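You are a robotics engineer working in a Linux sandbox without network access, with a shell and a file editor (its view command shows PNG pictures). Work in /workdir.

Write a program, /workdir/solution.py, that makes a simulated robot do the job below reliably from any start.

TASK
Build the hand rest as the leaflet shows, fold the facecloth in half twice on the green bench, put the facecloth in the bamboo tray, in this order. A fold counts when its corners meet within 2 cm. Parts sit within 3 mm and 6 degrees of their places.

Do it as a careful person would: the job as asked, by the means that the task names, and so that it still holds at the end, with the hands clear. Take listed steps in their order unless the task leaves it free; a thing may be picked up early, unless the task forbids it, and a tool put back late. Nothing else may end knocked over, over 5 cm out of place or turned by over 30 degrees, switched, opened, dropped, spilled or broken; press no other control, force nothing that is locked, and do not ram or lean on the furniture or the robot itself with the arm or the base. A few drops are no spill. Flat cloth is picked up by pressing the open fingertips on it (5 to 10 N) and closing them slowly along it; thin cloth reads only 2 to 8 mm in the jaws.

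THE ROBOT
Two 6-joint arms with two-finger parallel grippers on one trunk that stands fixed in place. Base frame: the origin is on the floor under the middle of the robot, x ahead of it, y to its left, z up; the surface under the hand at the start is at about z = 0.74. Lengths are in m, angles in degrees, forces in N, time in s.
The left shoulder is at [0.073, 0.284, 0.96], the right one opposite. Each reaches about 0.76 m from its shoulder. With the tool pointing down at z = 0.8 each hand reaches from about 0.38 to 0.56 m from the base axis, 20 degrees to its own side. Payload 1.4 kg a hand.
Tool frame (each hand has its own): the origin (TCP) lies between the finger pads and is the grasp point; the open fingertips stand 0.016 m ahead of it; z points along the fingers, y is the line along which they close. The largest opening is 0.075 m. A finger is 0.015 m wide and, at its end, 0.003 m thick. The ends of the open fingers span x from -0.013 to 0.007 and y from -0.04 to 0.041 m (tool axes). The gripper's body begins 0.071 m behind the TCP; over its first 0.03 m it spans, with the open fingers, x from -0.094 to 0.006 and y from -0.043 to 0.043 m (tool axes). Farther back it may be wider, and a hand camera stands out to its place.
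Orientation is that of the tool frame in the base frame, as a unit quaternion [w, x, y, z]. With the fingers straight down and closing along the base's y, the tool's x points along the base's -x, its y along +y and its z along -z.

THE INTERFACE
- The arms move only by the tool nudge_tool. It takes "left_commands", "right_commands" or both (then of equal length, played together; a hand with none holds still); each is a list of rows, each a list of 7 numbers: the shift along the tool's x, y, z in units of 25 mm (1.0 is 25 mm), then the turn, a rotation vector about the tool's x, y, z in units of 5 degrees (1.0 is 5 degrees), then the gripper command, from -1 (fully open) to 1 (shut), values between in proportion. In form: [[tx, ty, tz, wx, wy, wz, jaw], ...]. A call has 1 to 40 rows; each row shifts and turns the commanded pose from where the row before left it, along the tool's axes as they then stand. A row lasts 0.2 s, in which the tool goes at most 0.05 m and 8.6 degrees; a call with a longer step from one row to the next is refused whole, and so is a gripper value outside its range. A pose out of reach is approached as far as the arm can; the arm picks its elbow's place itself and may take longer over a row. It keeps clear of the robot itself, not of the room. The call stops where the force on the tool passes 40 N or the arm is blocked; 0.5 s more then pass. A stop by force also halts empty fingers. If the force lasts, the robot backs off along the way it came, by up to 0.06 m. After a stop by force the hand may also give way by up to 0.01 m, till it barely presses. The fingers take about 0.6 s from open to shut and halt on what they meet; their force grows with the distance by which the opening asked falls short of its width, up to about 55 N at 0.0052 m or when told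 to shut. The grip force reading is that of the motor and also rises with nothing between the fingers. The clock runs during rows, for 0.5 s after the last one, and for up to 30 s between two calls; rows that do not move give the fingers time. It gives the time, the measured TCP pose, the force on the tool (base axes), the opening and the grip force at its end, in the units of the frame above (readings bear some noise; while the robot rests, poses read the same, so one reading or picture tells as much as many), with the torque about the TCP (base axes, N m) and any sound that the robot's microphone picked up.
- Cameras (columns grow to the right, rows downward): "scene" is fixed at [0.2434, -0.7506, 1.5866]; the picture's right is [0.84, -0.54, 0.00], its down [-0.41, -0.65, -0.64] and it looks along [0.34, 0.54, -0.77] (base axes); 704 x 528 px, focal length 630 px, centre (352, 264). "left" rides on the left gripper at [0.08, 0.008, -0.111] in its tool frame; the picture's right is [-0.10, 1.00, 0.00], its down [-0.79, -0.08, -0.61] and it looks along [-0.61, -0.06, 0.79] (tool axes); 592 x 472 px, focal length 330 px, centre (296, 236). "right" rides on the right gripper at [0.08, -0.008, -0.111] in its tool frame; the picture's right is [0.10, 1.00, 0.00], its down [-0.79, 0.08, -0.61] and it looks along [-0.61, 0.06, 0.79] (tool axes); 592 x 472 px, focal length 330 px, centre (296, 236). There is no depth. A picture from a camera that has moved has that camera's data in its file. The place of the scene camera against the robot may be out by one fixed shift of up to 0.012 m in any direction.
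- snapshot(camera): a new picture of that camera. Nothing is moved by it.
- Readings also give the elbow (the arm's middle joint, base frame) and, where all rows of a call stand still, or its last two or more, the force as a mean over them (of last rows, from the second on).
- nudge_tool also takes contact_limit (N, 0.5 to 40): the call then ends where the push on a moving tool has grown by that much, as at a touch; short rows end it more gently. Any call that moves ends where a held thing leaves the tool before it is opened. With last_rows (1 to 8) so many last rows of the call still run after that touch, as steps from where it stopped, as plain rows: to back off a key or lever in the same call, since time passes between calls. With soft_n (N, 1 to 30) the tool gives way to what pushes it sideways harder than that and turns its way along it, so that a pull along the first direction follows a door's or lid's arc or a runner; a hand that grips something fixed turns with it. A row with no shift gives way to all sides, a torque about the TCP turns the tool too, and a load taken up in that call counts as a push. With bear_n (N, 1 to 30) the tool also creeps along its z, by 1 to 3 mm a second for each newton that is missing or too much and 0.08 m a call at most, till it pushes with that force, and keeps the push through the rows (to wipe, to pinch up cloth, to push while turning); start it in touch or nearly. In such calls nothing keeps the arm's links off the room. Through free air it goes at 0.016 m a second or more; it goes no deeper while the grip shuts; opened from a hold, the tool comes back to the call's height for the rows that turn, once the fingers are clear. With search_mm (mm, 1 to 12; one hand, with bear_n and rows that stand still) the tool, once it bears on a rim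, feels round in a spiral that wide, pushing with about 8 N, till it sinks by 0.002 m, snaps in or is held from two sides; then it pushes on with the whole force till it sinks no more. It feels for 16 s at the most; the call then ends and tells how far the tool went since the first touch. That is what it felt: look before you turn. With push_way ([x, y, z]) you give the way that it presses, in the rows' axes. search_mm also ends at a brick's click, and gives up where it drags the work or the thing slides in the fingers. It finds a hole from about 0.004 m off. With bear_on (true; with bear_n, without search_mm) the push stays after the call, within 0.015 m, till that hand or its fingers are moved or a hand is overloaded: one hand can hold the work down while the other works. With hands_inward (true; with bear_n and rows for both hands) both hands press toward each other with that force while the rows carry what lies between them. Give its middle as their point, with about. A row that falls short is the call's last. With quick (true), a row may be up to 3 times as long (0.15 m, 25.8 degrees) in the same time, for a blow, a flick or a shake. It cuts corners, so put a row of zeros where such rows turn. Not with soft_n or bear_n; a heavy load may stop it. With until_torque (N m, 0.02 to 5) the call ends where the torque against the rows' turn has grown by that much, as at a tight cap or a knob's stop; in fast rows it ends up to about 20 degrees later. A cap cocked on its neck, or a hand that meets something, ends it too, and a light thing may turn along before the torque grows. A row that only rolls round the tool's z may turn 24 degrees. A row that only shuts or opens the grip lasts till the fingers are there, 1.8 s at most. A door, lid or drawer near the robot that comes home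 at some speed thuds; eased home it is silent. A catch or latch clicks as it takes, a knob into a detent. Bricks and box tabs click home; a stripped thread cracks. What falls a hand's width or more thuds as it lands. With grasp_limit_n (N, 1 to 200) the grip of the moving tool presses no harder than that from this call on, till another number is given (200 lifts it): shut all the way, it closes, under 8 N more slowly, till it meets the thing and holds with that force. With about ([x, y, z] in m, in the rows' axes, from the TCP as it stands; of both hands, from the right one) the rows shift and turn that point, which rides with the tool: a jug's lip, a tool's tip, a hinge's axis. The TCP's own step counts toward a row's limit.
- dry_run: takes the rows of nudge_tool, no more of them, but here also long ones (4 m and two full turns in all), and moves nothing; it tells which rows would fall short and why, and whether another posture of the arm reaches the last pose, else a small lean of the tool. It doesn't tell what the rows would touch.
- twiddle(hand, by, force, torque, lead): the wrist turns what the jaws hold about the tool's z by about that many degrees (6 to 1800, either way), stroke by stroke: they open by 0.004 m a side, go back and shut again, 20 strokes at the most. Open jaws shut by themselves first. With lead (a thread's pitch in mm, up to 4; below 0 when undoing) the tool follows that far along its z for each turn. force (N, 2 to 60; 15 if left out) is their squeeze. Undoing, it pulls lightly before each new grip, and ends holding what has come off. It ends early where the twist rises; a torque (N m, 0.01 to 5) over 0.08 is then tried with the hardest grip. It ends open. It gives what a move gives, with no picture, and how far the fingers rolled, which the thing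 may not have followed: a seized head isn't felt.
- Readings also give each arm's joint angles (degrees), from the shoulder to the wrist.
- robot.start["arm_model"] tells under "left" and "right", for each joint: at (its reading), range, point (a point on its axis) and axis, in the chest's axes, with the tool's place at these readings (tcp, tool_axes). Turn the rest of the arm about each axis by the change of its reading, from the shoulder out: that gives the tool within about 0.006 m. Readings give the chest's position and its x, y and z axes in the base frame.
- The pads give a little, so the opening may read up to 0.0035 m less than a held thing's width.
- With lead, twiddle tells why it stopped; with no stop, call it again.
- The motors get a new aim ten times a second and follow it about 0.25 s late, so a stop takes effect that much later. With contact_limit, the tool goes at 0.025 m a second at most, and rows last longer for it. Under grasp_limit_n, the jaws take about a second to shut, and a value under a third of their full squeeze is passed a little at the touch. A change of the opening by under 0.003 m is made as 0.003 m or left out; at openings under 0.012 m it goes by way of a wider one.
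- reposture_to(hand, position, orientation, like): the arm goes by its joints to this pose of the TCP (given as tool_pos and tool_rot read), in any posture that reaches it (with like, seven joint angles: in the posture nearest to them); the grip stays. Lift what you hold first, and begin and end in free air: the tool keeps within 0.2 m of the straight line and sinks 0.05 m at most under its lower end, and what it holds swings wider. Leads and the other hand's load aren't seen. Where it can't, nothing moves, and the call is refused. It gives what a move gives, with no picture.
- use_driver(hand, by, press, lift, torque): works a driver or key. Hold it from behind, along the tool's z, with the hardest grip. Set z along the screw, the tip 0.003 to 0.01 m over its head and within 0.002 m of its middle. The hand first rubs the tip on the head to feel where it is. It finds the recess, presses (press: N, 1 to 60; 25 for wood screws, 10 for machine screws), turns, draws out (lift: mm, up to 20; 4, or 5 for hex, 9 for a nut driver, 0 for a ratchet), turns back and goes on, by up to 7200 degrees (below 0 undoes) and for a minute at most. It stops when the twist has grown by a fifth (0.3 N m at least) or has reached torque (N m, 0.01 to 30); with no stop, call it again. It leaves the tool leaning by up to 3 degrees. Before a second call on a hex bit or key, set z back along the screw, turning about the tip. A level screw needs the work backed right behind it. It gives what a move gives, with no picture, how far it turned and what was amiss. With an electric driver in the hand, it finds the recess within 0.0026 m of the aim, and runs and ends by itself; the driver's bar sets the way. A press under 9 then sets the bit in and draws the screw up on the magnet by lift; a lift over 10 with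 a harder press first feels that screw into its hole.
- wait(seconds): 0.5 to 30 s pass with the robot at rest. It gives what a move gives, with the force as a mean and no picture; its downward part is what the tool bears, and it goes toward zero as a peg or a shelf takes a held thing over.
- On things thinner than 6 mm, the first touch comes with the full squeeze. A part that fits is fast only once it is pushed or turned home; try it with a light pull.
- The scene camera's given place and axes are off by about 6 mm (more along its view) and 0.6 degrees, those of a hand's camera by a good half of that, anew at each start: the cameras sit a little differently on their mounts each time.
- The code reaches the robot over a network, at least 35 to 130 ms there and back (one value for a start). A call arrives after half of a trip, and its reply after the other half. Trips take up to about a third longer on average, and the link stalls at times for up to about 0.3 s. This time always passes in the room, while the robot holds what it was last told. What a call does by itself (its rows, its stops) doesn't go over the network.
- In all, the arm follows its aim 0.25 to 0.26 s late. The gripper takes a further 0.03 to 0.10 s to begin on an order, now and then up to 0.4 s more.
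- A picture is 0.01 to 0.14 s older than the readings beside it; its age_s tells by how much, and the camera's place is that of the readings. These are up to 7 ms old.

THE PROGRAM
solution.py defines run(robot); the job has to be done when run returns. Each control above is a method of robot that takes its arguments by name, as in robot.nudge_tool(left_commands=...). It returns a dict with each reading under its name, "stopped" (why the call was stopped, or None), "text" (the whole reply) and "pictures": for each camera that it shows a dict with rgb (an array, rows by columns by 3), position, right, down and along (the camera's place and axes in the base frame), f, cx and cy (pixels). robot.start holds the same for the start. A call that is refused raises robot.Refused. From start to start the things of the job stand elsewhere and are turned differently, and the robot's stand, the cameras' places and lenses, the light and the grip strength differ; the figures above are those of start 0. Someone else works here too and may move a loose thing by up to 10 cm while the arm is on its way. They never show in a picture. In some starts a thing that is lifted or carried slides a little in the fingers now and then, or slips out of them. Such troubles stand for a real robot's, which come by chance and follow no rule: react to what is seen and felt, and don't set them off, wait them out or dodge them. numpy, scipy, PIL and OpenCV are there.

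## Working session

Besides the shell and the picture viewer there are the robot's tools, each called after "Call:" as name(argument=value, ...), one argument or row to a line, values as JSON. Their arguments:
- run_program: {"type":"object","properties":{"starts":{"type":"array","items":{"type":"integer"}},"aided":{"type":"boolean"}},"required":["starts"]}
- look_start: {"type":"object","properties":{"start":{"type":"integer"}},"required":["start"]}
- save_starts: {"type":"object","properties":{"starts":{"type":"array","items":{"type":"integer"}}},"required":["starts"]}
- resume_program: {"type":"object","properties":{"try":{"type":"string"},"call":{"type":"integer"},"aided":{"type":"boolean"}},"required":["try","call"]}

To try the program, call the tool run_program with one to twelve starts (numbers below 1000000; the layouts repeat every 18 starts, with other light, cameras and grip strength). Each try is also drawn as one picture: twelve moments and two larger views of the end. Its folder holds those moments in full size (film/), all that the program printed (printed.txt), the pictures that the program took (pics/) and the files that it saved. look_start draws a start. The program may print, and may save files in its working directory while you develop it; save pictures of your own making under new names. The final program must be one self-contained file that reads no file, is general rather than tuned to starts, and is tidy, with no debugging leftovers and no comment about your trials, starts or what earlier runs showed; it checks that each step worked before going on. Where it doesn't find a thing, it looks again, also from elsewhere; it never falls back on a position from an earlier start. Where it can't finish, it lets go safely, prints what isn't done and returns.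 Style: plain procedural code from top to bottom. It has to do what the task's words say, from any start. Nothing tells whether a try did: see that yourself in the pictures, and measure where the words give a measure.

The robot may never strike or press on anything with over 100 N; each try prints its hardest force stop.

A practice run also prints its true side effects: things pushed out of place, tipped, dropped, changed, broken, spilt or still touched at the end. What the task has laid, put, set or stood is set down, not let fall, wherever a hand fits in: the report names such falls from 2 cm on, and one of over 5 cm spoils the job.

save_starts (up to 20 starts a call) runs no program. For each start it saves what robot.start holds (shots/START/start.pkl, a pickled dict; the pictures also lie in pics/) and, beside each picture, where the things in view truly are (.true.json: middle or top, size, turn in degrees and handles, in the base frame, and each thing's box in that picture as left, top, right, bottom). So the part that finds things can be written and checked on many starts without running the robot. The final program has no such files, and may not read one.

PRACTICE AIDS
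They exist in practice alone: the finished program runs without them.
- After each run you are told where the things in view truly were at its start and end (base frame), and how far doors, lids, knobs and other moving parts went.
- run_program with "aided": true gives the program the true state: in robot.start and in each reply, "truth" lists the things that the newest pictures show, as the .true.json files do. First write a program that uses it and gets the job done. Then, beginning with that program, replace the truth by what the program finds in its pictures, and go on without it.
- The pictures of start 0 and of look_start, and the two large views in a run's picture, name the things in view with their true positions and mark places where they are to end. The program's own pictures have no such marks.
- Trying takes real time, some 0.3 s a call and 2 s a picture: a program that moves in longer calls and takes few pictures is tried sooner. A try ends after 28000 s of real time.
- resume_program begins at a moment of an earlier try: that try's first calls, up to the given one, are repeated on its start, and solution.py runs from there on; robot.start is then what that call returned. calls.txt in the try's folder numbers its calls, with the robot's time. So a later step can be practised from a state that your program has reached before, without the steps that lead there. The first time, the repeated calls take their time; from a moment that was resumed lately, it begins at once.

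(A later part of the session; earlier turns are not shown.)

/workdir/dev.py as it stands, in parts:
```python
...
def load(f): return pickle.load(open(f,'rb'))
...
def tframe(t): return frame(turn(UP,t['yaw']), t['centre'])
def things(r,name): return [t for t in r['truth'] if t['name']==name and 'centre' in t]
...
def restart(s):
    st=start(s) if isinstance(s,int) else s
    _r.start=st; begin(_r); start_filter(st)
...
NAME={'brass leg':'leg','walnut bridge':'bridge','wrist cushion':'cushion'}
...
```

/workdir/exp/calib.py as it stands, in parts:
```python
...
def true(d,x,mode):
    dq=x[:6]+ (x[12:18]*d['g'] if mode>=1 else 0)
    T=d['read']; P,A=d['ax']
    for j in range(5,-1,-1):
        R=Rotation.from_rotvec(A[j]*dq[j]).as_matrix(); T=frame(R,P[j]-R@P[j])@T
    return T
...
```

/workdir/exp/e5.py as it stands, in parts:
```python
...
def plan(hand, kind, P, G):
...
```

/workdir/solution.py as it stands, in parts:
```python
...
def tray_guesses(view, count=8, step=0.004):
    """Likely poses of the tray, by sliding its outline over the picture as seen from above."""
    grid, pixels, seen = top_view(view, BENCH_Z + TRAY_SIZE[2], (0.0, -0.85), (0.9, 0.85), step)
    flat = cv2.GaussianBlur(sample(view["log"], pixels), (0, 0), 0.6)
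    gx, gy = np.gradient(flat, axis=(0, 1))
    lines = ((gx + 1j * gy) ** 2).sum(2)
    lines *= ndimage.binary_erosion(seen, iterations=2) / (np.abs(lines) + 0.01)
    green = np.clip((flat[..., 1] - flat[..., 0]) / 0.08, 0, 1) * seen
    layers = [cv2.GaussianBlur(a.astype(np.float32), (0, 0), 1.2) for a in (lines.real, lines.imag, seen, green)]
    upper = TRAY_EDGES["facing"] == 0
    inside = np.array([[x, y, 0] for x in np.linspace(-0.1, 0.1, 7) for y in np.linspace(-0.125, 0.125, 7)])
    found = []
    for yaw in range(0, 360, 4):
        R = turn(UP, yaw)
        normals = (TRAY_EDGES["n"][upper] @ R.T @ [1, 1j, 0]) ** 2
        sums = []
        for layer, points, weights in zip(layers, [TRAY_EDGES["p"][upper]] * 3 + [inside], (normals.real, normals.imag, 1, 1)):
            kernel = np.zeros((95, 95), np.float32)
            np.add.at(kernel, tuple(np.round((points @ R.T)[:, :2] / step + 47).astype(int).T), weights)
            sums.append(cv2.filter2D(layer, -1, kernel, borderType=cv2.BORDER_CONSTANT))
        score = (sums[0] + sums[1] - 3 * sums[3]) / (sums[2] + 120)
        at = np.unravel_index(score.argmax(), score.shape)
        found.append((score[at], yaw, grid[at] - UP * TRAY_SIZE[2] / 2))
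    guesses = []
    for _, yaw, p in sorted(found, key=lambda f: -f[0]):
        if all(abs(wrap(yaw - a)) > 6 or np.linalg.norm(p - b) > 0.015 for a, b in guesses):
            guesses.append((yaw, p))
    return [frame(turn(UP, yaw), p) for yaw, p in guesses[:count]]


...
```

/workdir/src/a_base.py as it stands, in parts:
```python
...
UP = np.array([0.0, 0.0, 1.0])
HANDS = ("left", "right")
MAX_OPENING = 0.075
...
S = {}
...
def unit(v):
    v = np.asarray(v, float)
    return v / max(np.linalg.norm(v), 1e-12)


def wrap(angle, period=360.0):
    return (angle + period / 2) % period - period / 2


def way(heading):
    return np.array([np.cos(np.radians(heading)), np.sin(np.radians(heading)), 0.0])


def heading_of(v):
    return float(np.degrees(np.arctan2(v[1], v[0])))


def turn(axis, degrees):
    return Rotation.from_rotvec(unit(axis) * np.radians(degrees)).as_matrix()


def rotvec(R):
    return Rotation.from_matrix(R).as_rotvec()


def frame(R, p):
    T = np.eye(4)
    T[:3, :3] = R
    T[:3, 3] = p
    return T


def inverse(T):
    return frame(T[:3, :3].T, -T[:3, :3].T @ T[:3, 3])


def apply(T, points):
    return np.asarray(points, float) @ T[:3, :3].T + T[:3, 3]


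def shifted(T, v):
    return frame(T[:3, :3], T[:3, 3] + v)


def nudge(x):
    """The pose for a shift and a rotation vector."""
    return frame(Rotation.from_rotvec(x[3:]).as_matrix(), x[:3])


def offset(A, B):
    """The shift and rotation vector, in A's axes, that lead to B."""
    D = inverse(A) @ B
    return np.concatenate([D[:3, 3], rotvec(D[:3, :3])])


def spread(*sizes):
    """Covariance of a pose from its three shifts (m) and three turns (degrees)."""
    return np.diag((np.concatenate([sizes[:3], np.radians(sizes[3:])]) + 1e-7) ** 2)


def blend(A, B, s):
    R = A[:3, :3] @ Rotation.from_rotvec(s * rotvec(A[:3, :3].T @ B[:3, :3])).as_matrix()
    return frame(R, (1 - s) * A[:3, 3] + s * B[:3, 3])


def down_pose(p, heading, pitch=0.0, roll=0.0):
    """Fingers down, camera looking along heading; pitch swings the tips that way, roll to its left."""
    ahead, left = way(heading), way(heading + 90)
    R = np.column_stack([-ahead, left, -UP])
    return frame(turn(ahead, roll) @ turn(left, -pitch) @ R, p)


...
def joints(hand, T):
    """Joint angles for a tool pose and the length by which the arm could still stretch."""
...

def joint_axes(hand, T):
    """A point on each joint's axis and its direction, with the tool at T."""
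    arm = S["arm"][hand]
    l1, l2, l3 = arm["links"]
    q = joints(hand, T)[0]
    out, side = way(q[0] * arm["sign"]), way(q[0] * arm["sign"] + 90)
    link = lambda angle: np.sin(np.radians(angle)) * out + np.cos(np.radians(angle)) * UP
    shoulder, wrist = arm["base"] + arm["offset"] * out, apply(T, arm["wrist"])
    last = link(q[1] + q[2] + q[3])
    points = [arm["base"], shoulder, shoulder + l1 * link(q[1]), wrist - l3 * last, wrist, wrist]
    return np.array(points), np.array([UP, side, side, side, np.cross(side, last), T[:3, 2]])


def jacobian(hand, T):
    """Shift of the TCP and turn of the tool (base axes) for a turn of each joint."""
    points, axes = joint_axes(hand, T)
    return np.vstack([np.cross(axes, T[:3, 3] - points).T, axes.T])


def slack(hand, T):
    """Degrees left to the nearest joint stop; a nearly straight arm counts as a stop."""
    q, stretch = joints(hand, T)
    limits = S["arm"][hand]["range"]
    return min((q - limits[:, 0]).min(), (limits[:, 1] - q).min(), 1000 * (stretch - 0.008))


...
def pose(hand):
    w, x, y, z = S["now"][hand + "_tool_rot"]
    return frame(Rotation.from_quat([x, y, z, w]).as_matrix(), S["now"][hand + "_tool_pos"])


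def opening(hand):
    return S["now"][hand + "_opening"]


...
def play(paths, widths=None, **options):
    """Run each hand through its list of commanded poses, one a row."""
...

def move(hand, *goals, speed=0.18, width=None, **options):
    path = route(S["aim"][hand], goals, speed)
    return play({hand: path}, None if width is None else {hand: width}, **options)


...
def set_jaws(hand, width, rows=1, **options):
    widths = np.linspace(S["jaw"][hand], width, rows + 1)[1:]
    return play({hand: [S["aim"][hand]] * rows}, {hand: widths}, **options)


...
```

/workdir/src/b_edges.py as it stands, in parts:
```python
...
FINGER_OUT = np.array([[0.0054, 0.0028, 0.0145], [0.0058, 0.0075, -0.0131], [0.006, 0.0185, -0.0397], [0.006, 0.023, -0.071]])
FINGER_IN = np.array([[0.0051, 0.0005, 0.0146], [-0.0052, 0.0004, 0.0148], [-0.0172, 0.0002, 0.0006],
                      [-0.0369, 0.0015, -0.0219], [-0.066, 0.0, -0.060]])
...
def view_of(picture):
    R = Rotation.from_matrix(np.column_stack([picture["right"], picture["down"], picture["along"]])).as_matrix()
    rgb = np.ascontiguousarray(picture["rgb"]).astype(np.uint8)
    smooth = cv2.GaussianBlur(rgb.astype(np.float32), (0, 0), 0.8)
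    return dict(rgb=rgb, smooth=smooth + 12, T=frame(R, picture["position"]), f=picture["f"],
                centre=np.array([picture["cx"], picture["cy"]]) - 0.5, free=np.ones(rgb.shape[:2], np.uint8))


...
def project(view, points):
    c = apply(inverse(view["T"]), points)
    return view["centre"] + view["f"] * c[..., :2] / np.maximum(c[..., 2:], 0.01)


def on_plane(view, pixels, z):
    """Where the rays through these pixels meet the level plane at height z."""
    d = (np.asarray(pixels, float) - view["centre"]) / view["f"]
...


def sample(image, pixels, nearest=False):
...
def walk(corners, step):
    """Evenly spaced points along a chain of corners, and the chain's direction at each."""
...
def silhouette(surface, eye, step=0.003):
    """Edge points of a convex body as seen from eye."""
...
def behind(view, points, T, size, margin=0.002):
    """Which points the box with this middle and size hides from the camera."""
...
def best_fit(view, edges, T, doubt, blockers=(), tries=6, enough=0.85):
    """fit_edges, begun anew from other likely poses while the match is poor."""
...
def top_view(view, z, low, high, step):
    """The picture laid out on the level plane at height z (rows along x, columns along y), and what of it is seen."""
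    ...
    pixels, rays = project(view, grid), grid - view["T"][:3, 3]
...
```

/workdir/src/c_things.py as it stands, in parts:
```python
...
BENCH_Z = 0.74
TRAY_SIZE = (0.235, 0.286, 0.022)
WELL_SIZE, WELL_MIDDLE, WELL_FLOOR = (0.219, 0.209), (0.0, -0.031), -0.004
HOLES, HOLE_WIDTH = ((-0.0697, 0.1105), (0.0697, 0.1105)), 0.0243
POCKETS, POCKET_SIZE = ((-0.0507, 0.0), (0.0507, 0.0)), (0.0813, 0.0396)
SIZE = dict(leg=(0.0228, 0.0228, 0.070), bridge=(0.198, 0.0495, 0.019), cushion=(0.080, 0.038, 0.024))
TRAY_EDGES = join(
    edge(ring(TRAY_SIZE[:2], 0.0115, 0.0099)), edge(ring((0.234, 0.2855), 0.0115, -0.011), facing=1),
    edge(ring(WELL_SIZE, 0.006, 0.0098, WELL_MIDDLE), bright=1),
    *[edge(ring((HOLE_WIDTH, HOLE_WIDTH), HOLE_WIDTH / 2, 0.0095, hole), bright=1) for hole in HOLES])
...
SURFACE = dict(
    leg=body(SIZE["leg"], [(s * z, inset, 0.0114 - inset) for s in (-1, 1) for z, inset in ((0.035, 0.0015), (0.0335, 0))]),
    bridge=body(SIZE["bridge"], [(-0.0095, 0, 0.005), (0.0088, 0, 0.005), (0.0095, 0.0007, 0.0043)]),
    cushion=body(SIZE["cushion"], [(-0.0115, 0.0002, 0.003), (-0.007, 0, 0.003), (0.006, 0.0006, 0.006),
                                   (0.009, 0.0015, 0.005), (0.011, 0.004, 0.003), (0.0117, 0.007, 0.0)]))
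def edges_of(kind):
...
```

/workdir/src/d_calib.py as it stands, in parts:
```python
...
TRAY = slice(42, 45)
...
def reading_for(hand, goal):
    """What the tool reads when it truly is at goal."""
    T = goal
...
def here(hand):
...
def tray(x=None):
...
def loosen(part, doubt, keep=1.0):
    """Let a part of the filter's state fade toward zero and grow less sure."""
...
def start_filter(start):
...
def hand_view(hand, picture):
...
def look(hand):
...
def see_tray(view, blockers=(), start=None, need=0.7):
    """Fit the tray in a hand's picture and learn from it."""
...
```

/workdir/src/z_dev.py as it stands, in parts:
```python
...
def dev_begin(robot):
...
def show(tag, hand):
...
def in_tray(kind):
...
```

View /workdir/pics/a.png

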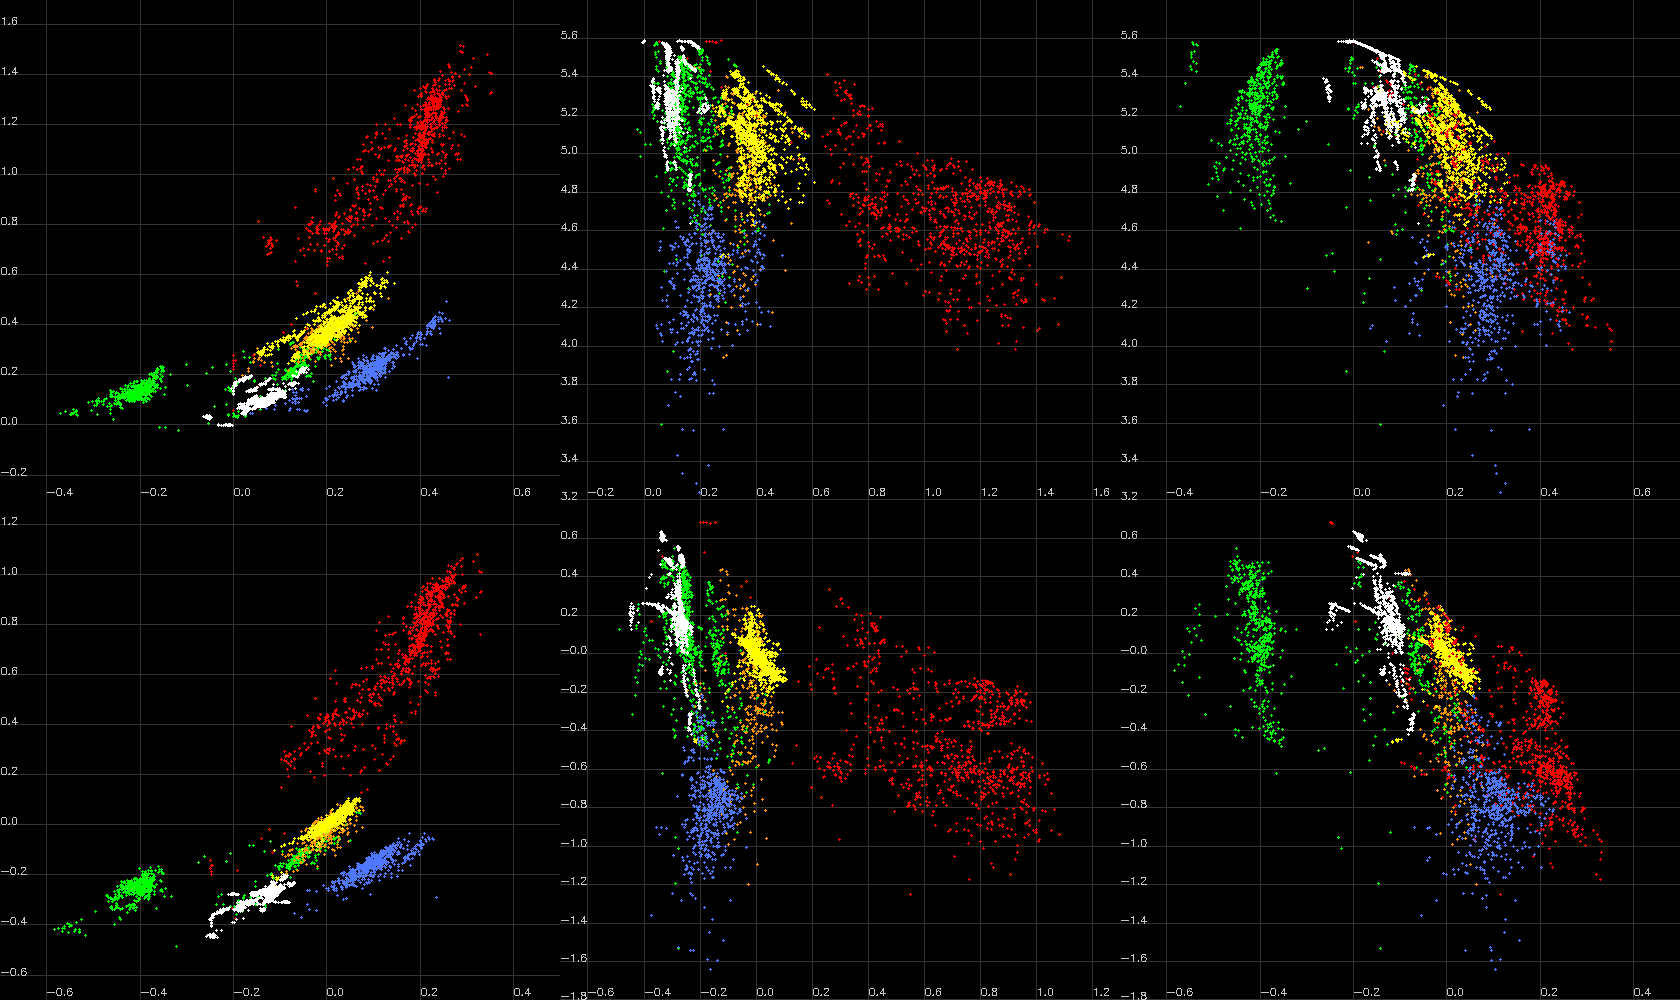

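```bash
cd /workdir && python3 - <<'E'
s=open('src/a_base.py').read()
s=s.replace('''S = {}
''','''S = {}


class Unfinished(Exception):
    """A step that could not be brought about."""
''')
s=s.replace('''def rotvec(R):''','''def ramp(value, zero, one):
    return np.clip((value - zero) / (one - zero), 0, 1)


def rotvec(R):''')
s=s.replace('''def joint_axes(hand, T):''','''def tool_at(hand, q):
    """The tool pose for these joint angles."""
    arm = S["arm"][hand]
    out, side = way(q[0] * arm["sign"]), way(q[0] * arm["sign"] + 90)
    slopes = np.radians([q[1], q[1] + q[2] - arm["kink"], q[1] + q[2] + q[3]])
    links = np.outer(np.sin(slopes), out) + np.outer(np.cos(slopes), UP)
    swing = np.radians(90 - q[4]) * arm["sign"]
    z = np.cos(swing) * links[2] + np.sin(swing) * side
    y = turn(z, q[5] * arm["sign"]) @ unit(side - z * (z @ side))
    R = np.column_stack([np.cross(y, z), y, z])
    return frame(R, arm["base"] + arm["offset"] * out + arm["links"] @ links - R @ arm["wrist"])


def joint_axes(hand, T):''')
a=s.index('def jacobian'); b=s.index('def slack'); s=s[:a]+s[b:]
s=s.replace('''def move(hand, *goals''','''def sweep(hand, A, B):
    """Poses from A to B with the joints turning evenly."""
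    a, b = joints(hand, A)[0], joints(hand, B)[0]
    return [tool_at(hand, a + s * (b - a)) for s in np.linspace(0, 1, int(np.abs(b - a).max() / 8) + 3)[1:-1]] + [B]


def move(hand, *goals''')
open('src/a_base.py','w').write(s)

s=open('src/c_things.py').read()
s+='''

# The places in the order of the leaflet: the part, its middle in the tray's frame and how deep it sinks in.
SEATS = [("leg", (*HOLES[0], 0.031), 0.015), ("leg", (*HOLES[1], 0.031), 0.015), ("bridge", (0.0, HOLES[0][1], 0.065), 0.0105),
         ("cushion", (POCKETS[0][0], HOLES[0][1], 0.081), 0.0055), ("cushion", (POCKETS[1][0], HOLES[0][1], 0.081), 0.0055)]
TRAY_BOXES = [((0, 0.108, 0), (0.235, 0.070, 0.022)), ((0, -0.139, 0), (0.235, 0.008, 0.022)), ((0, 0, -0.0075), (0.235, 0.286, 0.007)),
              ((-0.1135, 0, 0), (0.008, 0.286, 0.022)), ((0.1135, 0, 0), (0.008, 0.286, 0.022))]
'''
open('src/c_things.py','w').write(s)
E
cat > src/e_find.py <<'E'


# ---------------------------------------------------------------- finding the tray and the parts

def tray_guesses(view, count=8, step=0.004):
    """Likely poses of the tray, by sliding its outline over the picture as seen from above."""
    grid, pixels, seen = top_view(view, BENCH_Z + TRAY_SIZE[2], (0.0, -0.85), (0.9, 0.85), step)
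    flat = cv2.GaussianBlur(np.log(sample(view["smooth"], pixels)), (0, 0), 0.6)
    gx, gy = np.gradient(flat, axis=(0, 1))
    lines = ((gx + 1j * gy) ** 2).sum(2)
    lines *= ndimage.binary_erosion(seen, iterations=2) / (np.abs(lines) + 0.01)
    green = ramp(flat[..., 1] - flat[..., 0], 0, 0.08) * seen
    layers = [cv2.GaussianBlur(a.astype(np.float32), (0, 0), 1.2) for a in (lines.real, lines.imag, seen, green)]
    upper = TRAY_EDGES["facing"] == 0
    inside = np.array([[x, y, 0] for x in np.linspace(-0.1, 0.1, 7) for y in np.linspace(-0.125, 0.125, 7)])
    found = []
    for yaw in range(0, 360, 4):
        R = turn(UP, yaw)
        normals = (TRAY_EDGES["n"][upper] @ R.T @ [1, 1j, 0]) ** 2
        sums = []
        for layer, points, weights in zip(layers, [TRAY_EDGES["p"][upper]] * 3 + [inside], (normals.real, normals.imag, 1, 1)):
            kernel = np.zeros((95, 95), np.float32)
            np.add.at(kernel, tuple(np.round((points @ R.T)[:, :2] / step + 47).astype(int).T), weights)
            sums.append(cv2.filter2D(layer, -1, kernel, borderType=cv2.BORDER_CONSTANT))
        score = (sums[0] + sums[1] - 3 * sums[3]) / (sums[2] + 120)
        at = np.unravel_index(score.argmax(), score.shape)
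        found.append((score[at], yaw, grid[at] - UP * TRAY_SIZE[2] / 2))
    guesses = []
    for _, yaw, p in sorted(found, key=lambda f: -f[0]):
        if all(abs(wrap(yaw - a)) > 6 or np.linalg.norm(p - b) > 0.015 for a, b in guesses):
            guesses.append((yaw, p))
    return [frame(turn(UP, yaw), p) for yaw, p in guesses[:count]]


def search_tray(view):
    """The best fit of the tray anywhere in a picture whose camera's place is only roughly known."""
    doubt = spread(0.01, 0.01, 0.012, 3.5, 3.5, 3.0)
    fits = [best_fit(view, TRAY_EDGES, guess, doubt, tries=3) for guess in tray_guesses(view)]
    return max(fits, key=lambda fit: fit["merit"])


def tints(pixels):
    """Redness, yellowness and brightness, as logarithms."""
    r, g, b = np.moveaxis(np.log(pixels), -1, 0)
    return np.stack([r - g, g - b, g], -1)


def note_bamboo(view):
    """Keep the colour of the tray's deck, against which the parts' colours are judged."""
    spots = apply(tray(), [[x, y, 0.011] for x in np.linspace(-0.1, 0.1, 21) for y in (0.082, 0.09, 0.13, 0.137)])
    pixels = project(view, spots)
    seen = sample(view["free"], pixels, nearest=True) > 0
    for B, size in part_boxes():
        seen &= ~behind(view, spots, B, size)
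    if seen.sum() > 20:
        S["bamboo"][view["hand"]] = np.median(tints(sample(view["smooth"], pixels[seen])), axis=0)


def likeness(view, kind):
    """How much each pixel has the colour of this kind of part, from 0 to 1."""
    if kind not in view:
        red, yellow, light = np.moveaxis(tints(view["smooth"]) - S["bamboo"][view["hand"]], -1, 0)
        brown = red - 0.65 * yellow
        view[kind] = dict(
            leg=ramp(yellow, 0.10, 0.25),
            bridge=ramp(brown, 0.07, 0.14) * ramp(brown, 0.5, 0.4) * ramp(light, 0.2, -0.1),
            cushion=ramp(yellow, -0.10, -0.20) * ramp(red, -0.34, -0.28) * ramp(brown, 0.22, 0.14) * ramp(light, -1.0, -0.6),
        )[kind].astype(np.float32)
    return view[kind]


def colour_match(view, kind, T, blockers):
    """By how much the part's colour is stronger within its outline than round it; 0 if little of it is in view."""
    points = silhouette(SURFACE[kind], apply(inverse(T), view["T"][:3, 3]))
    means = []
    for spots in (np.vstack([points["p"] * 0.4, points["p"] * 0.75]), points["p"] + 0.005 * points["n"]):
        spots = apply(T, spots)
        pixels = project(view, spots)
        seen = sample(view["free"], pixels, nearest=True) > 0
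        for B, size in blockers:
            seen &= ~behind(view, spots, B, size)
        if seen.mean() < 0.25:
            return 0.0
        means.append(sample(likeness(view, kind), pixels[seen]).mean())
    return float(means[0] - means[1])


def floor_under(p):
    """Height of what a part rests on here: the tray's well, its rim and deck, or the bench."""
    local = apply(inverse(tray()), p)[:2]
    if (np.abs(local - WELL_MIDDLE) < np.array(WELL_SIZE) / 2).all():
        return tray()[2, 3] + WELL_FLOOR
    return BENCH_Z + TRAY_SIZE[2] * (np.abs(local) < np.array(TRAY_SIZE[:2]) / 2).all()


def in_axes(R, doubt):
    """A covariance given in outer axes, in the axes of a part that is turned by R."""
    M = np.kron(np.eye(2), R.T)
    return M @ doubt @ M.T


def fit_part(view, kind, T, doubt, blockers):
    """Fit a part near T (doubt in the base's axes); its merit counts both outline and colour."""
    fit = best_fit(view, edges_of(kind), T, in_axes(T[:3, :3], doubt), blockers, tries=4, enough=0.7)
    fit["colour"] = colour_match(view, kind, fit["T"], blockers)
    fit["good"] = fit["count"] >= 25 and fit["share"] > 0.45 and fit["colour"] > 0.35 and fit["share"] + fit["colour"] > 1.1
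    fit["merit"] += fit["colour"]
    return fit


def find_parts(view, kind, blockers):
    """All loose parts of this kind in the picture, standing or lying."""
    like = likeness(view, kind) * view["free"]
    for B, size in blockers:
        corners = project(view, apply(B, np.array(np.meshgrid(*[(-s / 2, s / 2) for s in size])).reshape(3, -1).T))
        cv2.fillConvexPoly(like, cv2.convexHull(np.clip(corners, -3000, 3000).astype(np.int32)), 0)
    votes = (2 * like - 1) * view["free"]
    count, _, stats, middles = cv2.connectedComponentsWithStats(
        cv2.morphologyEx((like > 0.5).astype(np.uint8), cv2.MORPH_OPEN, np.ones((4, 4), np.uint8)))
    found = []
    for k in np.argsort(-stats[1:, 4])[:8] + 1:
        spot = on_plane(view, middles[k], BENCH_Z + 0.02)
        area = stats[k, 4] * (np.linalg.norm(spot - view["T"][:3, 3]) / view["f"]) ** 2
        if np.linalg.norm(spot - tray()[:3, 3]) > 0.4 or not 0.1 < area / (max(SIZE[kind]) * SIZE[kind][1]) < 5:
            continue
        fits = []
        for R0 in (np.eye(3), turn([0, 1, 0] if kind == "leg" else [1, 0, 0], 90)):
            height = np.abs(R0[2]) @ SIZE[kind] / 2
            options = [best_cover(view, votes, kind, turn(UP, yaw) @ R0, height, middles[k])
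                       for yaw in (range(0, 180, 10) if kind != "leg" or R0[2, 2] < 0.5 else [0])]
            T = max(options, key=lambda option: option[0])[1]
            fits.append(fit_part(view, kind, T, spread(0.005, 0.005, 0.001, 0.5, 0.5, 6), blockers))
            fits[-1]["merit"] += 0.1 * R0[2, 2]
        found.append(max(fits, key=lambda fit: fit["merit"]))
    kept = []
    for fit in sorted(found, key=lambda fit: -fit["merit"]):
        if fit["good"] and all(np.linalg.norm(fit["T"][:3, 3] - T[:3, 3]) > max(SIZE[kind]) * 0.4 for T in kept):
            kept.append(fit["T"])
    return kept


def best_cover(view, votes, kind, R, height, pixel):
    """Slide a part's outline over the votes near a pixel; gives the votes that it gathers at best, and its pose."""
    def resting(at):
        return frame(R, on_plane(view, at, floor_under(on_plane(view, at, BENCH_Z + 0.015 + height)) + height))
    hull = cv2.convexHull((project(view, apply(resting(pixel), SURFACE[kind])) - pixel).astype(np.float32) / 2)
    reach = int(min(np.abs(hull).max(), 150)) + 2
    shape = np.zeros((2 * reach + 1, 2 * reach + 1), np.float32)
    cv2.fillConvexPoly(shape, np.round(hull + reach).astype(np.int32), 1)
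    near = np.arange(-int(1.6 * reach), int(1.6 * reach) + 1) * 2.0
    sums = cv2.matchTemplate(sample(votes, np.stack(np.meshgrid(near, near), -1) + pixel, nearest=True), shape, cv2.TM_CCORR)
    _, most, _, at = cv2.minMaxLoc(sums)
    return most, resting(pixel + near[np.array(at) + reach])


def part_boxes(but=None):
    """Pose and size of each known part that is not in a hand."""
    return [(tray() @ part["T"], SIZE[part["kind"]]) for part in S["loose"] + S["built"] if part is not but]
E
cat > src/f_reach.py <<'E'


# ---------------------------------------------------------------- moving among things

def box_points(low, high, step):
    grid = np.stack(np.meshgrid(*[np.linspace(a, b, int((b - a) / step) + 2) for a, b in zip(low, high)]), -1).reshape(-1, 3)
    return grid[(np.isclose(grid, low) | np.isclose(grid, high)).any(1)]


FINGER_POINTS = np.vstack([FINGER_OUT[:1], FINGER_IN[:2], walk(FINGER_OUT, 0.008)[0], walk(FINGER_IN, 0.008)[0]])
BODY_POINTS = np.vstack([box_points((-0.094, -0.055, -0.10), (0.008, 0.055, -0.071), 0.022),
                         box_points((-0.08, -0.036, -0.21), (-0.008, 0.036, -0.13), 0.04),
                         box_points((0.03, -0.025, -0.135), (0.10, 0.025, -0.095), 0.03)])


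def gripper_points(width):
    finger = FINGER_POINTS + [0, width / 2, 0]
    return np.vstack([finger, finger * [1, -1, 1], BODY_POINTS])


def obstacles(but=None):
    if "bamboo" not in S or not S["bamboo"]:
        return []
    return part_boxes(but) + [(tray() @ frame(np.eye(3), middle), size) for middle, size in TRAY_BOXES]


def clearance(points, boxes):
    """The least distance from these points to the boxes and the bench."""
    least = points[:, 2].min() - BENCH_Z
    for B, size in boxes:
        gap = np.abs((points - B[:3, 3]) @ B[:3, :3]) - np.array(size) / 2
        least = min(least, (np.linalg.norm(np.maximum(gap, 0), axis=1) + np.minimum(gap.max(1), 0)).min())
    return least


def go(hand, *goals, **options):
    """Straight legs to true poses."""
    return move(hand, *[reading_for(hand, goal) for goal in goals], **options)


def travel(hand, goal, load=None, width=None, speed=0.2, but=None):
    """Rise as little as is needed to clear everything, swing over, and come down to goal."""
    start, boxes = here(hand), obstacles(but)
    points = gripper_points(max(S["jaw"][hand], opening(hand), width or 0))
    points = points if load is None else np.vstack([points, load])
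    for height in np.arange(min(start[2, 3], goal[2, 3]), 1.2, 0.01):
        A, B = (shifted(T, UP * max(height - T[2, 3], 0)) for T in (start, goal))
        path = sweep(hand, A, B)
        checks = [blend(P, Q, s) for P, Q in zip([A] + path, path) for s in (0, 0.5, 1)]
        if all(clearance(apply(T, points), boxes) > 0.014 for T in checks):
            break
    A, B = reading_for(hand, A), reading_for(hand, B)
    reply = move(hand, *[A][:int(height > start[2, 3])], *sweep(hand, A, B), reading_for(hand, goal), speed=speed, width=width)
    if np.linalg.norm(offset(S["aim"][hand], pose(hand))[:3]) > 0.015 and slack(hand, S["aim"][hand]) > 0:
        S["aim"][hand] = pose(hand)
    return reply


def correct(hand, goal):
    """Add what the soft arm still lacks of goal to its command."""
    miss = offset(pose(hand), reading_for(hand, goal))
    return move(hand, S["aim"][hand] @ nudge(miss), speed=0.06)


def settle(hand, goal, within=0.0012, tries=3):
    for _ in range(tries):
        miss = offset(here(hand), goal)
        if np.linalg.norm(miss[:3]) + 0.04 * np.linalg.norm(miss[3:]) < within or correct(hand, goal)["stopped"]:
            break


def vantage(hand, target, distance, swing=0.0):
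    """A pose from which the hand's camera sees target above the fingers, or as near to one as the arm gets."""
    base, options = S["arm"][hand]["base"], []
    for more in np.arange(0, 0.3, 0.03):
        for pitch in range(-20, 45, 5):
            T = down_pose([0, 0, 0], heading_of(target - base) + swing, pitch)
            T = shifted(T, target - apply(T @ S["mount"][hand], (distance + more) * unit([0, -0.27, 1])))
            room = min(slack(hand, T) - 8, 500 * (np.linalg.norm((T[:3, 3] - base)[:2]) - 0.16), 500 * (T[0, 3] - 0.16))
            options.append((abs(pitch) + 300 * more - 20 * min(room, 0), T))
    return min(options, key=lambda option: option[0])[1]


def parking(hand):
    base = S["arm"][hand]["base"]
    heading = 45 * np.sign(base[1])
    return down_pose(base * [1, 1, 0] + 0.24 * way(heading) + 0.97 * UP, heading)


def park(hand):
    if np.linalg.norm(here(hand)[:3, 3] - parking(hand)[:3, 3]) > 0.04:
        travel(hand, parking(hand), width=MAX_OPENING, speed=0.25)


def other(hand):
    return HANDS[1 - HANDS.index(hand)]
E
cat > src/g_build.py <<'E'


# ---------------------------------------------------------------- the hand rest

GRIP_HEIGHT = dict(leg=0.010, bridge=0.0025, cushion=0.0045)


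def locate_tray(hand, guesses):
    """Look where the tray is thought to be, and round about, till all of it is seen; calibrate the hand on it."""
    spots = list(guesses) + [np.array([x, y * np.sign(S["arm"][hand]["base"][1]), BENCH_Z])
                             for x, y in ((0.42, 0.3), (0.42, 0.05), (0.35, 0.5), (0.55, 0.2))]
    for _ in range(8):
        if not spots:
            break
        travel(hand, vantage(hand, spots.pop(0), 0.40), width=MAX_OPENING)
        view = look(hand)
        fit = search_tray(view)
        log('locate', hand, fit['share'], fit['count'], fit['T'][:3, 3])  #dev
        if fit["share"] > 0.78 and fit["count"] > 330:
            moved = offset(tray(), fit["T"])
            if not S["bamboo"] or hand in S["bamboo"] or np.linalg.norm(moved[:2]) > 0.06 or abs(moved[5]) > 0.2:
                loosen(TRAY, np.eye(3), 0.0)
                S["x"][TRAY] = [*fit["T"][:2, 3], np.radians(heading_of(fit["T"][:3, 0]))]
            if see_tray(view, start=fit["T"])["good"]:
                note_bamboo(view)
                if hand in S["bamboo"]:
                    return view
        if fit["share"] > 0.7 and len(guesses) < 4:
            guesses = [*guesses, fit["T"][:3, 3]]
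            spots.insert(0, fit["T"][:3, 3] + 0.03 * way(120 * len(guesses)))
    raise Unfinished("the tray was not found")


def find_tray(start):
    """First finding of the tray, beginning with what the pictures at the start suggest."""
    views = [hand_view(hand, start["pictures"][hand]) for hand in HANDS] + [view_of(start["pictures"]["scene"])]
    fit = max((search_tray(view) for view in views), key=lambda fit: fit["merit"] + fit["count"] / 3000)
    hand = min(HANDS, key=lambda h: np.linalg.norm(fit["T"][:3, 3] - S["arm"][h]["base"]))
    park(other(hand))
    return locate_tray(hand, [fit["T"][:3, 3]])


def tray_view(hand, more=()):
    """A picture from where the hand is, set right by the tray; None if the tray is not where it was."""
    view = look(hand)
    fit = see_tray(view, part_boxes() + list(more))
    log('  tray', round(fit['share'], 2), fit['count'])  #dev
    if fit["good"]:
        note_bamboo(view)
    return view if fit["good"] or fit["count"] < 60 else None


def overview(hand, swing=0.0, aside=(0, 0, 0)):
    if hand in S["bamboo"]:
        travel(hand, vantage(hand, tray()[:3, 3] + aside, 0.36, swing), width=MAX_OPENING)
        view = tray_view(hand)
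        if view:
            return view
    return locate_tray(hand, [tray()[:3, 3]])


def note_parts(view, kinds=tuple(SIZE)):
    """Bring the list of loose parts up to date with a picture."""
    built = [(tray() @ part["T"], SIZE[part["kind"]]) for part in S["built"]]
    for kind in kinds:
        found = [dict(kind=kind, T=inverse(tray()) @ T) for T in find_parts(view, kind, built)]
        missed = [part for part in S["loose"] if part["kind"] == kind and
                  all(np.linalg.norm(part["T"][:3, 3] - new["T"][:3, 3]) > 0.025 for new in found)]
        left = sum(seat[0] == kind for seat in SEATS[len(S["built"]):])
        S["loose"] = [part for part in S["loose"] if part["kind"] != kind] + (found + missed)[:left]
    log('  loose', [(p['kind'][0], mm(p['T'][:3, 3]).tolist(), round(p['T'][2, 2], 1)) for p in S['loose']])  #dev


def loose_parts(hand, kind):
    """The known loose parts of this kind; if there is none, look for one from several sides."""
    looks = [(0, (0, 0, 0)), (35, 0.13 * way(-90)), (-35, 0.13 * way(90)), (0, 0.14 * way(180)), (0, 0.12 * way(0)), (-50, (0, 0, 0))]
    while not any(part["kind"] == kind for part in S["loose"]):
        if not looks:
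            raise Unfinished("no loose %s was found" % kind)
        note_parts(overview(hand, *looks.pop(0)))
    return [part for part in S["loose"] if part["kind"] == kind]


def seat_pose(index):
    """Where a part is to sit; a cushion's place goes by the bridge as it was last seen."""
    kind, middle, _ = SEATS[index]
    if kind == "cushion":
        return tray() @ S["built"][2]["T"] @ frame(np.eye(3), np.subtract(middle, SEATS[2][1]))
    return tray() @ frame(np.eye(3), middle)


def likes(kind, T):
    """The poses that look the same as T and leave the part's y axis level."""
    if kind != "leg":
        return [T @ frame(turn(UP, yaw), 0) for yaw in (0, 180)]
    axis = T[:3, 2] * np.sign(T[2, 2] or 1)
    if axis[2] > 0.9:
        return [frame(np.column_stack([np.cross(y, axis), y, axis]), T[:3, 3])
                for y in (unit(np.cross(axis, way(yaw))) for yaw in range(0, 360, 15))]
    return [frame(np.column_stack([np.cross(y, z), y, z]), T[:3, 3])
            for z in (axis, -axis) for y in (unit(np.cross(UP, axis)), unit(np.cross(axis, UP)))]


def grip_on(kind, pitch):
    """The tool's pose in the frame of a part that it holds."""
    T = down_pose([0, 0, GRIP_HEIGHT[kind] + 0.012 * (abs(pitch) > 45)], 0, pitch)
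    return shifted(T, 0.002 * T[:3, 0] - (0.008 - 0.002 * (kind == "leg")) * T[:3, 2])


def jaws_for(kind):
    return min(SIZE[kind][1] + 0.022, MAX_OPENING)


def awkwardness(hand, T, width, boxes):
    """Cost of working at a pose: little reach or room left, a leaning tool, little of the tray in view."""
    lean = np.degrees(np.arccos(np.clip(-T[2, 2], -1, 1)))
    if lean > 66:
        return 1e4
    reach = min(slack(hand, T), slack(hand, shifted(T, 0.05 * UP)) + 2)
    if reach < -10:
        return 1e3 - reach
    room = clearance(apply(T, gripper_points(width)), boxes)
    c = apply(inverse(T @ S["mount"][hand]) @ tray(), TRAY_EDGES["p"][::6])
    u, v = (c[:, :2] / np.maximum(c[:, 2:], 0.01)).T
    seen = ((np.abs(u) < 0.88) & (v > -0.7) & (v < 0.4 * np.abs(u) - 0.1)).mean()
    return 15 * max(0, 9 - reach) + 3e4 * max(0, 0.002 - room) + lean / 2 + 0.05 * abs(joints(hand, T)[0][5]) + 40 * max(0, 0.4 - seen)


def plan_grip(hand, part, index):
    """The grip that best suits both taking the part and seating it: cost, the tool in the part's frame, the part."""
    kind, boxes, plans = part["kind"], obstacles(part), []
    T = tray() @ part["T"]
    for pitch in range(-25, 36, 5) if abs(T[2, 2]) > 0.9 else [-65, -60, -55, -50, 50, 55, 60, 65]:
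        grip = grip_on(kind, pitch)
        put = min(awkwardness(hand, G @ grip, SIZE[kind][1] + 0.012, boxes) for G in likes(kind, seat_pose(index)))
        plans += [(put + awkwardness(hand, P @ grip, jaws_for(kind), boxes), inverse(T) @ P @ grip, part) for P in likes(kind, T)]
    return min(plans, key=lambda plan: plan[0])


def follow_part(hand, part):
    """Look at a loose part from near by; False if it is no longer there."""
    view = tray_view(hand)
    if not view:
        return False
    fit = fit_part(view, part["kind"], tray() @ part["T"], spread(0.004, 0.004, 0.0005, 0.3, 0.3, 3), part_boxes(part))
    log('  part', round(fit['share'], 2), fit['count'], round(fit['colour'], 2), mm(offset(tray() @ part['T'], fit['T'])))  #dev
    if fit["good"]:
        part["T"] = inverse(tray()) @ fit["T"]
    return fit["good"]


def forget(part):
    S["loose"] = [known for known in S["loose"] if known is not part]


def holding(hand, kind):
    return SIZE[kind][1] - 0.009 < opening(hand) < SIZE[kind][1] + 0.004


def take_part(hand, part, grip):
    """Pick a part up; gives its pose in the tool's frame, or None if it was gone or is not held."""
    kind = part["kind"]
    goal = lambda height=0.0: shifted(tray() @ part["T"] @ grip, height * UP)
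    travel(hand, goal(0.05), width=jaws_for(kind))
    there = follow_part(hand, part)
    if there:
        correct(hand, goal(0.03))
        there = not correct(hand, goal())["stopped"]
        settle(hand, goal(), 0.002)
        there = there and follow_part(hand, part)
    if there:
        settle(hand, goal(), 0.003)
        held = inverse(here(hand)) @ tray() @ part["T"]
        held[1, 3] = 0
        set_jaws(hand, 0.0, 4)
        show('closed', hand)  #dev
        if holding(hand, kind):
            forget(part)
            return held
        set_jaws(hand, jaws_for(kind), 3)
    forget(part)
    go(hand, shifted(here(hand), 0.06 * UP), speed=0.1)
    return None


def in_hand(view, kind, held):
    """How the part lies in the fingers now, for it may have slid."""
    tool, R = view["tool"], view["tool"][:3, :3]
    for doubt in (spread(0.002, 0.0007, 0.002, 1, 2.5, 1), spread(0.007, 0.001, 0.007, 1.5, 10, 1.5)):
        fit = fit_part(view, kind, tool @ held, in_axes(R.T, doubt), [])
        log('  hand', round(fit['share'], 2), fit['count'], round(fit['colour'], 2), mm(np.kron(np.eye(2), held[:3, :3]) @ offset(tool @ held, fit['T'])))  #dev
        if fit["share"] > 0.62:
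            break
    return inverse(tool) @ fit["T"] if fit["share"] > 0.45 else held


def see_bridge(view, blockers):
    bridge = S["built"][2]
    fit = fit_part(view, "bridge", tray() @ bridge["T"], spread(0.0015, 0.0015, 0.0007, 0.3, 0.3, 0.5), blockers + part_boxes(bridge))
    log('  bridge', round(fit['share'], 2), fit['count'], round(fit['colour'], 2), mm(offset(seat_pose(2), fit['T'])))  #dev
    if fit["share"] > 0.5 and np.linalg.norm(offset(seat_pose(2), fit["T"])[:3]) < 0.005:
        bridge["T"] = inverse(tray()) @ fit["T"]


def ease_off(hand):
    """Take the push off what the hand bears on."""
    for _ in range(12):
        if S["now"][hand + "_contact_force"][2] < 4:
            break
        play({hand: [shifted(S["aim"][hand], 0.008 * UP)] * 2})


def seat_part(hand, index, held):
    """Carry the part to its place and sink it in; True if it went down all the way."""
    kind, _, depth = SEATS[index]
    seat = seat_pose(index)
    spin = inverse(seat) @ min(likes(kind, seat), key=lambda G: awkwardness(
        hand, G @ inverse(held), SIZE[kind][1] + 0.012, obstacles()))
    if kind == "leg" and (here(hand) @ held)[2, 2] * 0 + (seat @ spin @ inverse(held))[2, 2] > 0:
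        held = held @ frame(turn([1, 0, 0], 180), 0)
    goal = lambda gap: shifted(seat_pose(index) @ spin @ inverse(held), (depth + gap) * UP)
    travel(hand, goal(0.016), apply(held, SURFACE[kind][::3]), speed=0.13)
    for attempt in range(3):
        for gap in (0.011, 0.007, 0.004):
            if not holding(hand, kind):
                return False
            view = tray_view(hand, [(here(hand) @ held, SIZE[kind])])
            if not view:
                continue
            held = in_hand(view, kind, held)
            if kind == "cushion":
                see_bridge(view, [(view["tool"] @ held, SIZE[kind])])
            log('  est', mm(offset(tray() @ spin * 0 + tray(), view['tool'] @ held))[:3], in_tray(kind))  #dev
            correct(hand, goal(gap))
        for _ in range(3):
            if np.linalg.norm((here(hand) @ held)[:2, 3] - seat_pose(index)[:2, 3]) > 0.0008:
                correct(hand, goal(0.003))
        log('  over', mm(offset(seat_pose(index) @ spin, here(hand) @ held)))  #dev
        above, lag = S["aim"][hand], S["aim"][hand][2, 3] - pose(hand)[2, 3]
        if attempt == 0:
            move(hand, shifted(above, -(depth + 0.022) * UP), speed=0.03)
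        else:
            play({hand: [above] * 5}, bear_n=12, search_mm=4, push_way=list(map(float, -pose(hand)[2, :3])))
            ease_off(hand)
        high = (here(hand) @ held)[2, 3] - seat_pose(index)[2, 3]
        show('pressed', hand); log('  high', round(high * 1000, 1), mm(offset(seat_pose(index) @ spin, here(hand) @ held)))  #dev
        if attempt == 0:
            move(hand, shifted(S["aim"][hand], (pose(hand)[2, 3] - S["aim"][hand][2, 3]) * UP), speed=0.06)
        if high < 0.3 * depth:
            return holding(hand, kind)
        move(hand, shifted(S["aim"][hand], 0.025 * UP), speed=0.06)
        S["aim"][hand] = pose(hand)
    return False


def sits(view, index):
    """Whether the picture shows this part in its place."""
    kind = SEATS[index][0]
    others = [box for box in part_boxes() if np.linalg.norm(box[0][:3, 3] - seat_pose(index)[:3, 3]) > 0.01]
    fit = fit_part(view, kind, seat_pose(index), spread(0.002, 0.002, 0.002, 2, 2, 2), others)
    off = offset(seat_pose(index), fit["T"])
    log('  sits', index, round(fit['share'], 2), fit['count'], round(fit['colour'], 2), mm(off), in_tray(kind))  #dev
    return fit["good"] and np.linalg.norm(off[:3]) < 0.005


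def build_hand_rest(hand):
    for _ in range(14):
        index = len(S["built"])
        if index == len(SEATS):
            return
        kind = SEATS[index][0]
        cost, grip, part = min((plan_grip(hand, part, index) for part in loose_parts(hand, kind)), key=lambda plan: plan[0])
        log('=====', index, kind, hand, round(cost), mm(part['T'][:3, 3]), 'lean', np.degrees(np.arccos(-grip[2, 2])).round())  #dev
        held = take_part(hand, part, grip)
        if held is None:
            note_parts(overview(hand))
            continue
        seated = seat_part(hand, index, held)
        set_jaws(hand, SIZE[kind][1] + 0.014, 3)
        go(hand, shifted(here(hand), 0.06 * UP), speed=0.1)
        loosen(TRAY, np.diag([0.001, 0.001, 0.007]) ** 2)
        view = tray_view(hand, [(seat_pose(index), SIZE[kind])]) or overview(hand)
        if sits(view, index) or sits(overview(hand), index):
            S["built"].append(dict(kind=kind, T=inverse(tray()) @ seat_pose(index)))
        else:
            note_parts(overview(hand))
    raise Unfinished("the hand rest is not complete")
E
cat > exp/e6.py <<'E'

def run(robot):
    dev_begin(robot); start_filter(S['robot'].start)
    S.update(loose=[], built=[], bamboo={})
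    view = find_tray(S['robot'].start); note_parts(view); hand = view['hand']
    log([in_tray(k) for k in SIZE])
    build_hand_rest(hand)
    v = overview(hand); log([sits(v, i) for i in range(5)]); print([in_tray(k) for k in SIZE], S['now']['t'])
E
python3 - <<'E'
s=open('/workdir/src/g_build.py').read()
s=s.replace('''    if kind == "leg" and (here(hand) @ held)[2, 2] * 0 + (seat @ spin @ inverse(held))[2, 2] > 0:
        held = held @ frame(turn([1, 0, 0], 180), 0)
''','')
s=s.replace('''    kind, _, depth = SEATS[index]
    seat = seat_pose(index)
''','''    kind, _, depth = SEATS[index]
    seat = seat_pose(index)
    if held[2, 2] > 0:
        held = held @ frame(turn([1, 0, 0], 180), 0)
''').replace("tray() @ spin * 0 + tray()","tray()")
open('/workdir/src/g_build.py','w').write(s)
E
cat > exp/t4.py <<'E'
exec(open('/workdir/dev.py').read())
import time
def log(*a): pass
def mm(x): return np.array(x)
T=down_pose([0.4,-0.2,0.8],40,20,10); print(np.abs(tool_at('right',joints('right',T)[0])-T).max(),np.abs(tool_at('left',joints('left',T)[0])-T).max())
for s in range(18):
    restart(s); S.update(loose=[],built=[],bamboo={})
    th=sum([json.load(open(f'shots/{s}/pics/000_{c}.true.json'))['things'] for c in ('scene','left','right')],[])
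    r=dict(truth=list({json.dumps([t['name'],t.get('centre')]):t for t in th}.values()))
    if not things(r,'bamboo tray'): continue
    T0=tframe(things(r,'bamboo tray')[0])
    for h in HANDS:
        v=hand_view(h,S['now']['pictures'][h]); g=search_tray(v); e=offset(T0,g['T'])
        if g['share']<0.8 or np.linalg.norm(e[:3])>0.06 or abs(e[5])>0.2: continue
        loosen(TRAY,np.eye(3),0); S['x'][TRAY]=[*g['T'][:2,3],np.radians(heading_of(g['T'][:3,0]))]; see_tray(v,start=g['T']); S['loose']=[]; note_bamboo(v)
        if h not in S['bamboo']: continue
        t0=time.time(); note_parts(v); t1=time.time()
        out=[]
        for p in S['loose']:
            d=[np.linalg.norm(apply(inverse(T0),t['centre'])-p['T'][:3,3]) for n,k in NAME.items() if k==p['kind'] for t in things(r,n)]
            out.append(f"{p['kind'][0]}{min(d+[1])*1000:.0f}{'' if p['T'][2,2]>0.9 else 'L'}")
        print(s,h[0],g['count'],out,round(t1-t0,1),end=' ')
    S['x'][TRAY]=[*T0[:2,3],np.radians(heading_of(T0[:3,0]))]
    S['loose']=[dict(kind=k,T=frame(np.eye(3),p)) for k,p in (('leg',[-.045,-.115,.031]),('leg',[.045,-.115,.031]),('bridge',[0,.025,.0055]),('cushion',[-.0565,-.052,.008]),('cushion',[.0565,-.052,.008]))]
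    h='left' if s==17 else 'right'; out=[]; t0=time.time(); S['bamboo']={h:0}
    for i in range(5):
        c,g,p=min((plan_grip(h,p,i) for p in S['loose'] if p['kind']==SEATS[i][0]),key=lambda x:x[0]); out.append((round(c),round(np.degrees(np.arccos(-g[2,2])))))
        forget(p); S['built'].append(dict(kind=p['kind'],T=inverse(tray())@seat_pose(i)))
    print('PLAN',out,round(time.time()-t0,1))
E
python3 exp/t4.py
```

```text
3.3306690738754696e-16 0.10031062165247973
0 r 421 ['l1', 'l1', 'c1', 'c3'] 1.0 PLAN [(12, 0), (13, 0), (21, 0), (11, 5), (18, 5)] 1.0
1 l 374 ['l1', 'l1', 'b1', 'c1', 'c1'] 0.7 PLAN [(9, 0), (14, 0), (20, 0), (9, 0), (18, 5)] 1.1
2 l 255 ['l2', 'l1', 'b1', 'c1', 'c8'] 0.6 2 r 358 ['b2', 'c381'] 0.7 PLAN [(24, 20), (26, 20), (27, 0), (15, 0), (16, 0)] 0.8
3 r 383 ['l1', 'l2', 'b2', 'c1', 'c3'] 0.8 PLAN [(10, 0), (13, 0), (21, 0), (9, 0), (17, 5)] 0.9
4 l 362 ['l18', 'b1', 'c1', 'c1'] 0.7 4 r 311 ['l0', 'l1', 'b1', 'c1', 'c1'] 1.0 PLAN [(9, 0), (12, 0), (21, 0), (9, 0), (15, 0)] 1.0
5 l 231 ['b1', 'c2', 'c1'] 0.4 5 r 431 ['l1', 'l1', 'b2', 'c1'] 0.6 PLAN [(6, 0), (15, 0), (24, 0), (11, 0), (20, 5)] 0.9
6 r 388 ['l0', 'b2'] 0.5 PLAN [(16, 0), (16, 10), (27, 0), (14, 0), (16, 0)] 1.0
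7 r 328 ['l1', 'b1', 'c1', 'c1'] 1.0 PLAN [(7, 0), (11, 0), (24, 0), (11, 0), (15, 0)] 1.0
8 l 279 ['l1', 'b1', 'c2'] 0.9 8 r 331 ['l1', 'l1', 'b1', 'c2', 'c2'] 1.2 PLAN [(10, 5), (9, 0), (27, 0), (16, 5), (18, 0)] 1.0
9 r 322 ['l2', 'l2', 'b1', 'c2', 'c2'] 1.1 PLAN [(10, 0), (12, 0), (23, 0), (13, 5), (14, 0)] 1.0
10 l 327 ['b1', 'c1', 'c150L'] 0.7 10 r 415 ['l1', 'l1', 'b1', 'c1', 'c0'] 0.8 PLAN [(12, 0), (14, 5), (22, 0), (9, 0), (14, 0)] 1.0
11 l 297 ['l2', 'b1', 'c2'] 0.5 PLAN [(8, 0), (13, 0), (24, 0), (13, 0), (18, 0)] 1.1
13 l 159 [] 0.2 13 r 252 ['l4', 'b2', 'c8', 'c2'] 1.3 PLAN [(4, 0), (10, 0), (25, 0), (13, 0), (19, 0)] 1.1
14 r 381 ['l2', 'b1', 'c1', 'c1'] 0.9 PLAN [(13, 0), (27, 20), (22, 0), (16, 10), (27, 15)] 0.9
15 r 305 ['l1', 'b2', 'c1', 'c1'] 0.6 /workdir/exp/t4.py:27: RuntimeWarning: invalid value encountered in arccos
  c,g,p=min((plan_grip(h,p,i) for p in S['loose'] if p['kind']==SEATS[i][0]),key=lambda x:x[0]); out.append((round(c),round(np.degrees(np.arccos(-g[2,2])))))
Traceback (most recent call last):
  File "/workdir/exp/t4.py", line 27, in <module>
    c,g,p=min((plan_grip(h,p,i) for p in S['loose'] if p['kind']==SEATS[i][0]),key=lambda x:x[0]); out.append((round(c),round(np.degrees(np.arccos(-g[2,2])))))
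                                                                                                                        ~~~~~^^^^^^^^^^^^^^^^^^^^^^^^^^^^^^^^
ValueError: cannot convert float NaN to integer
```

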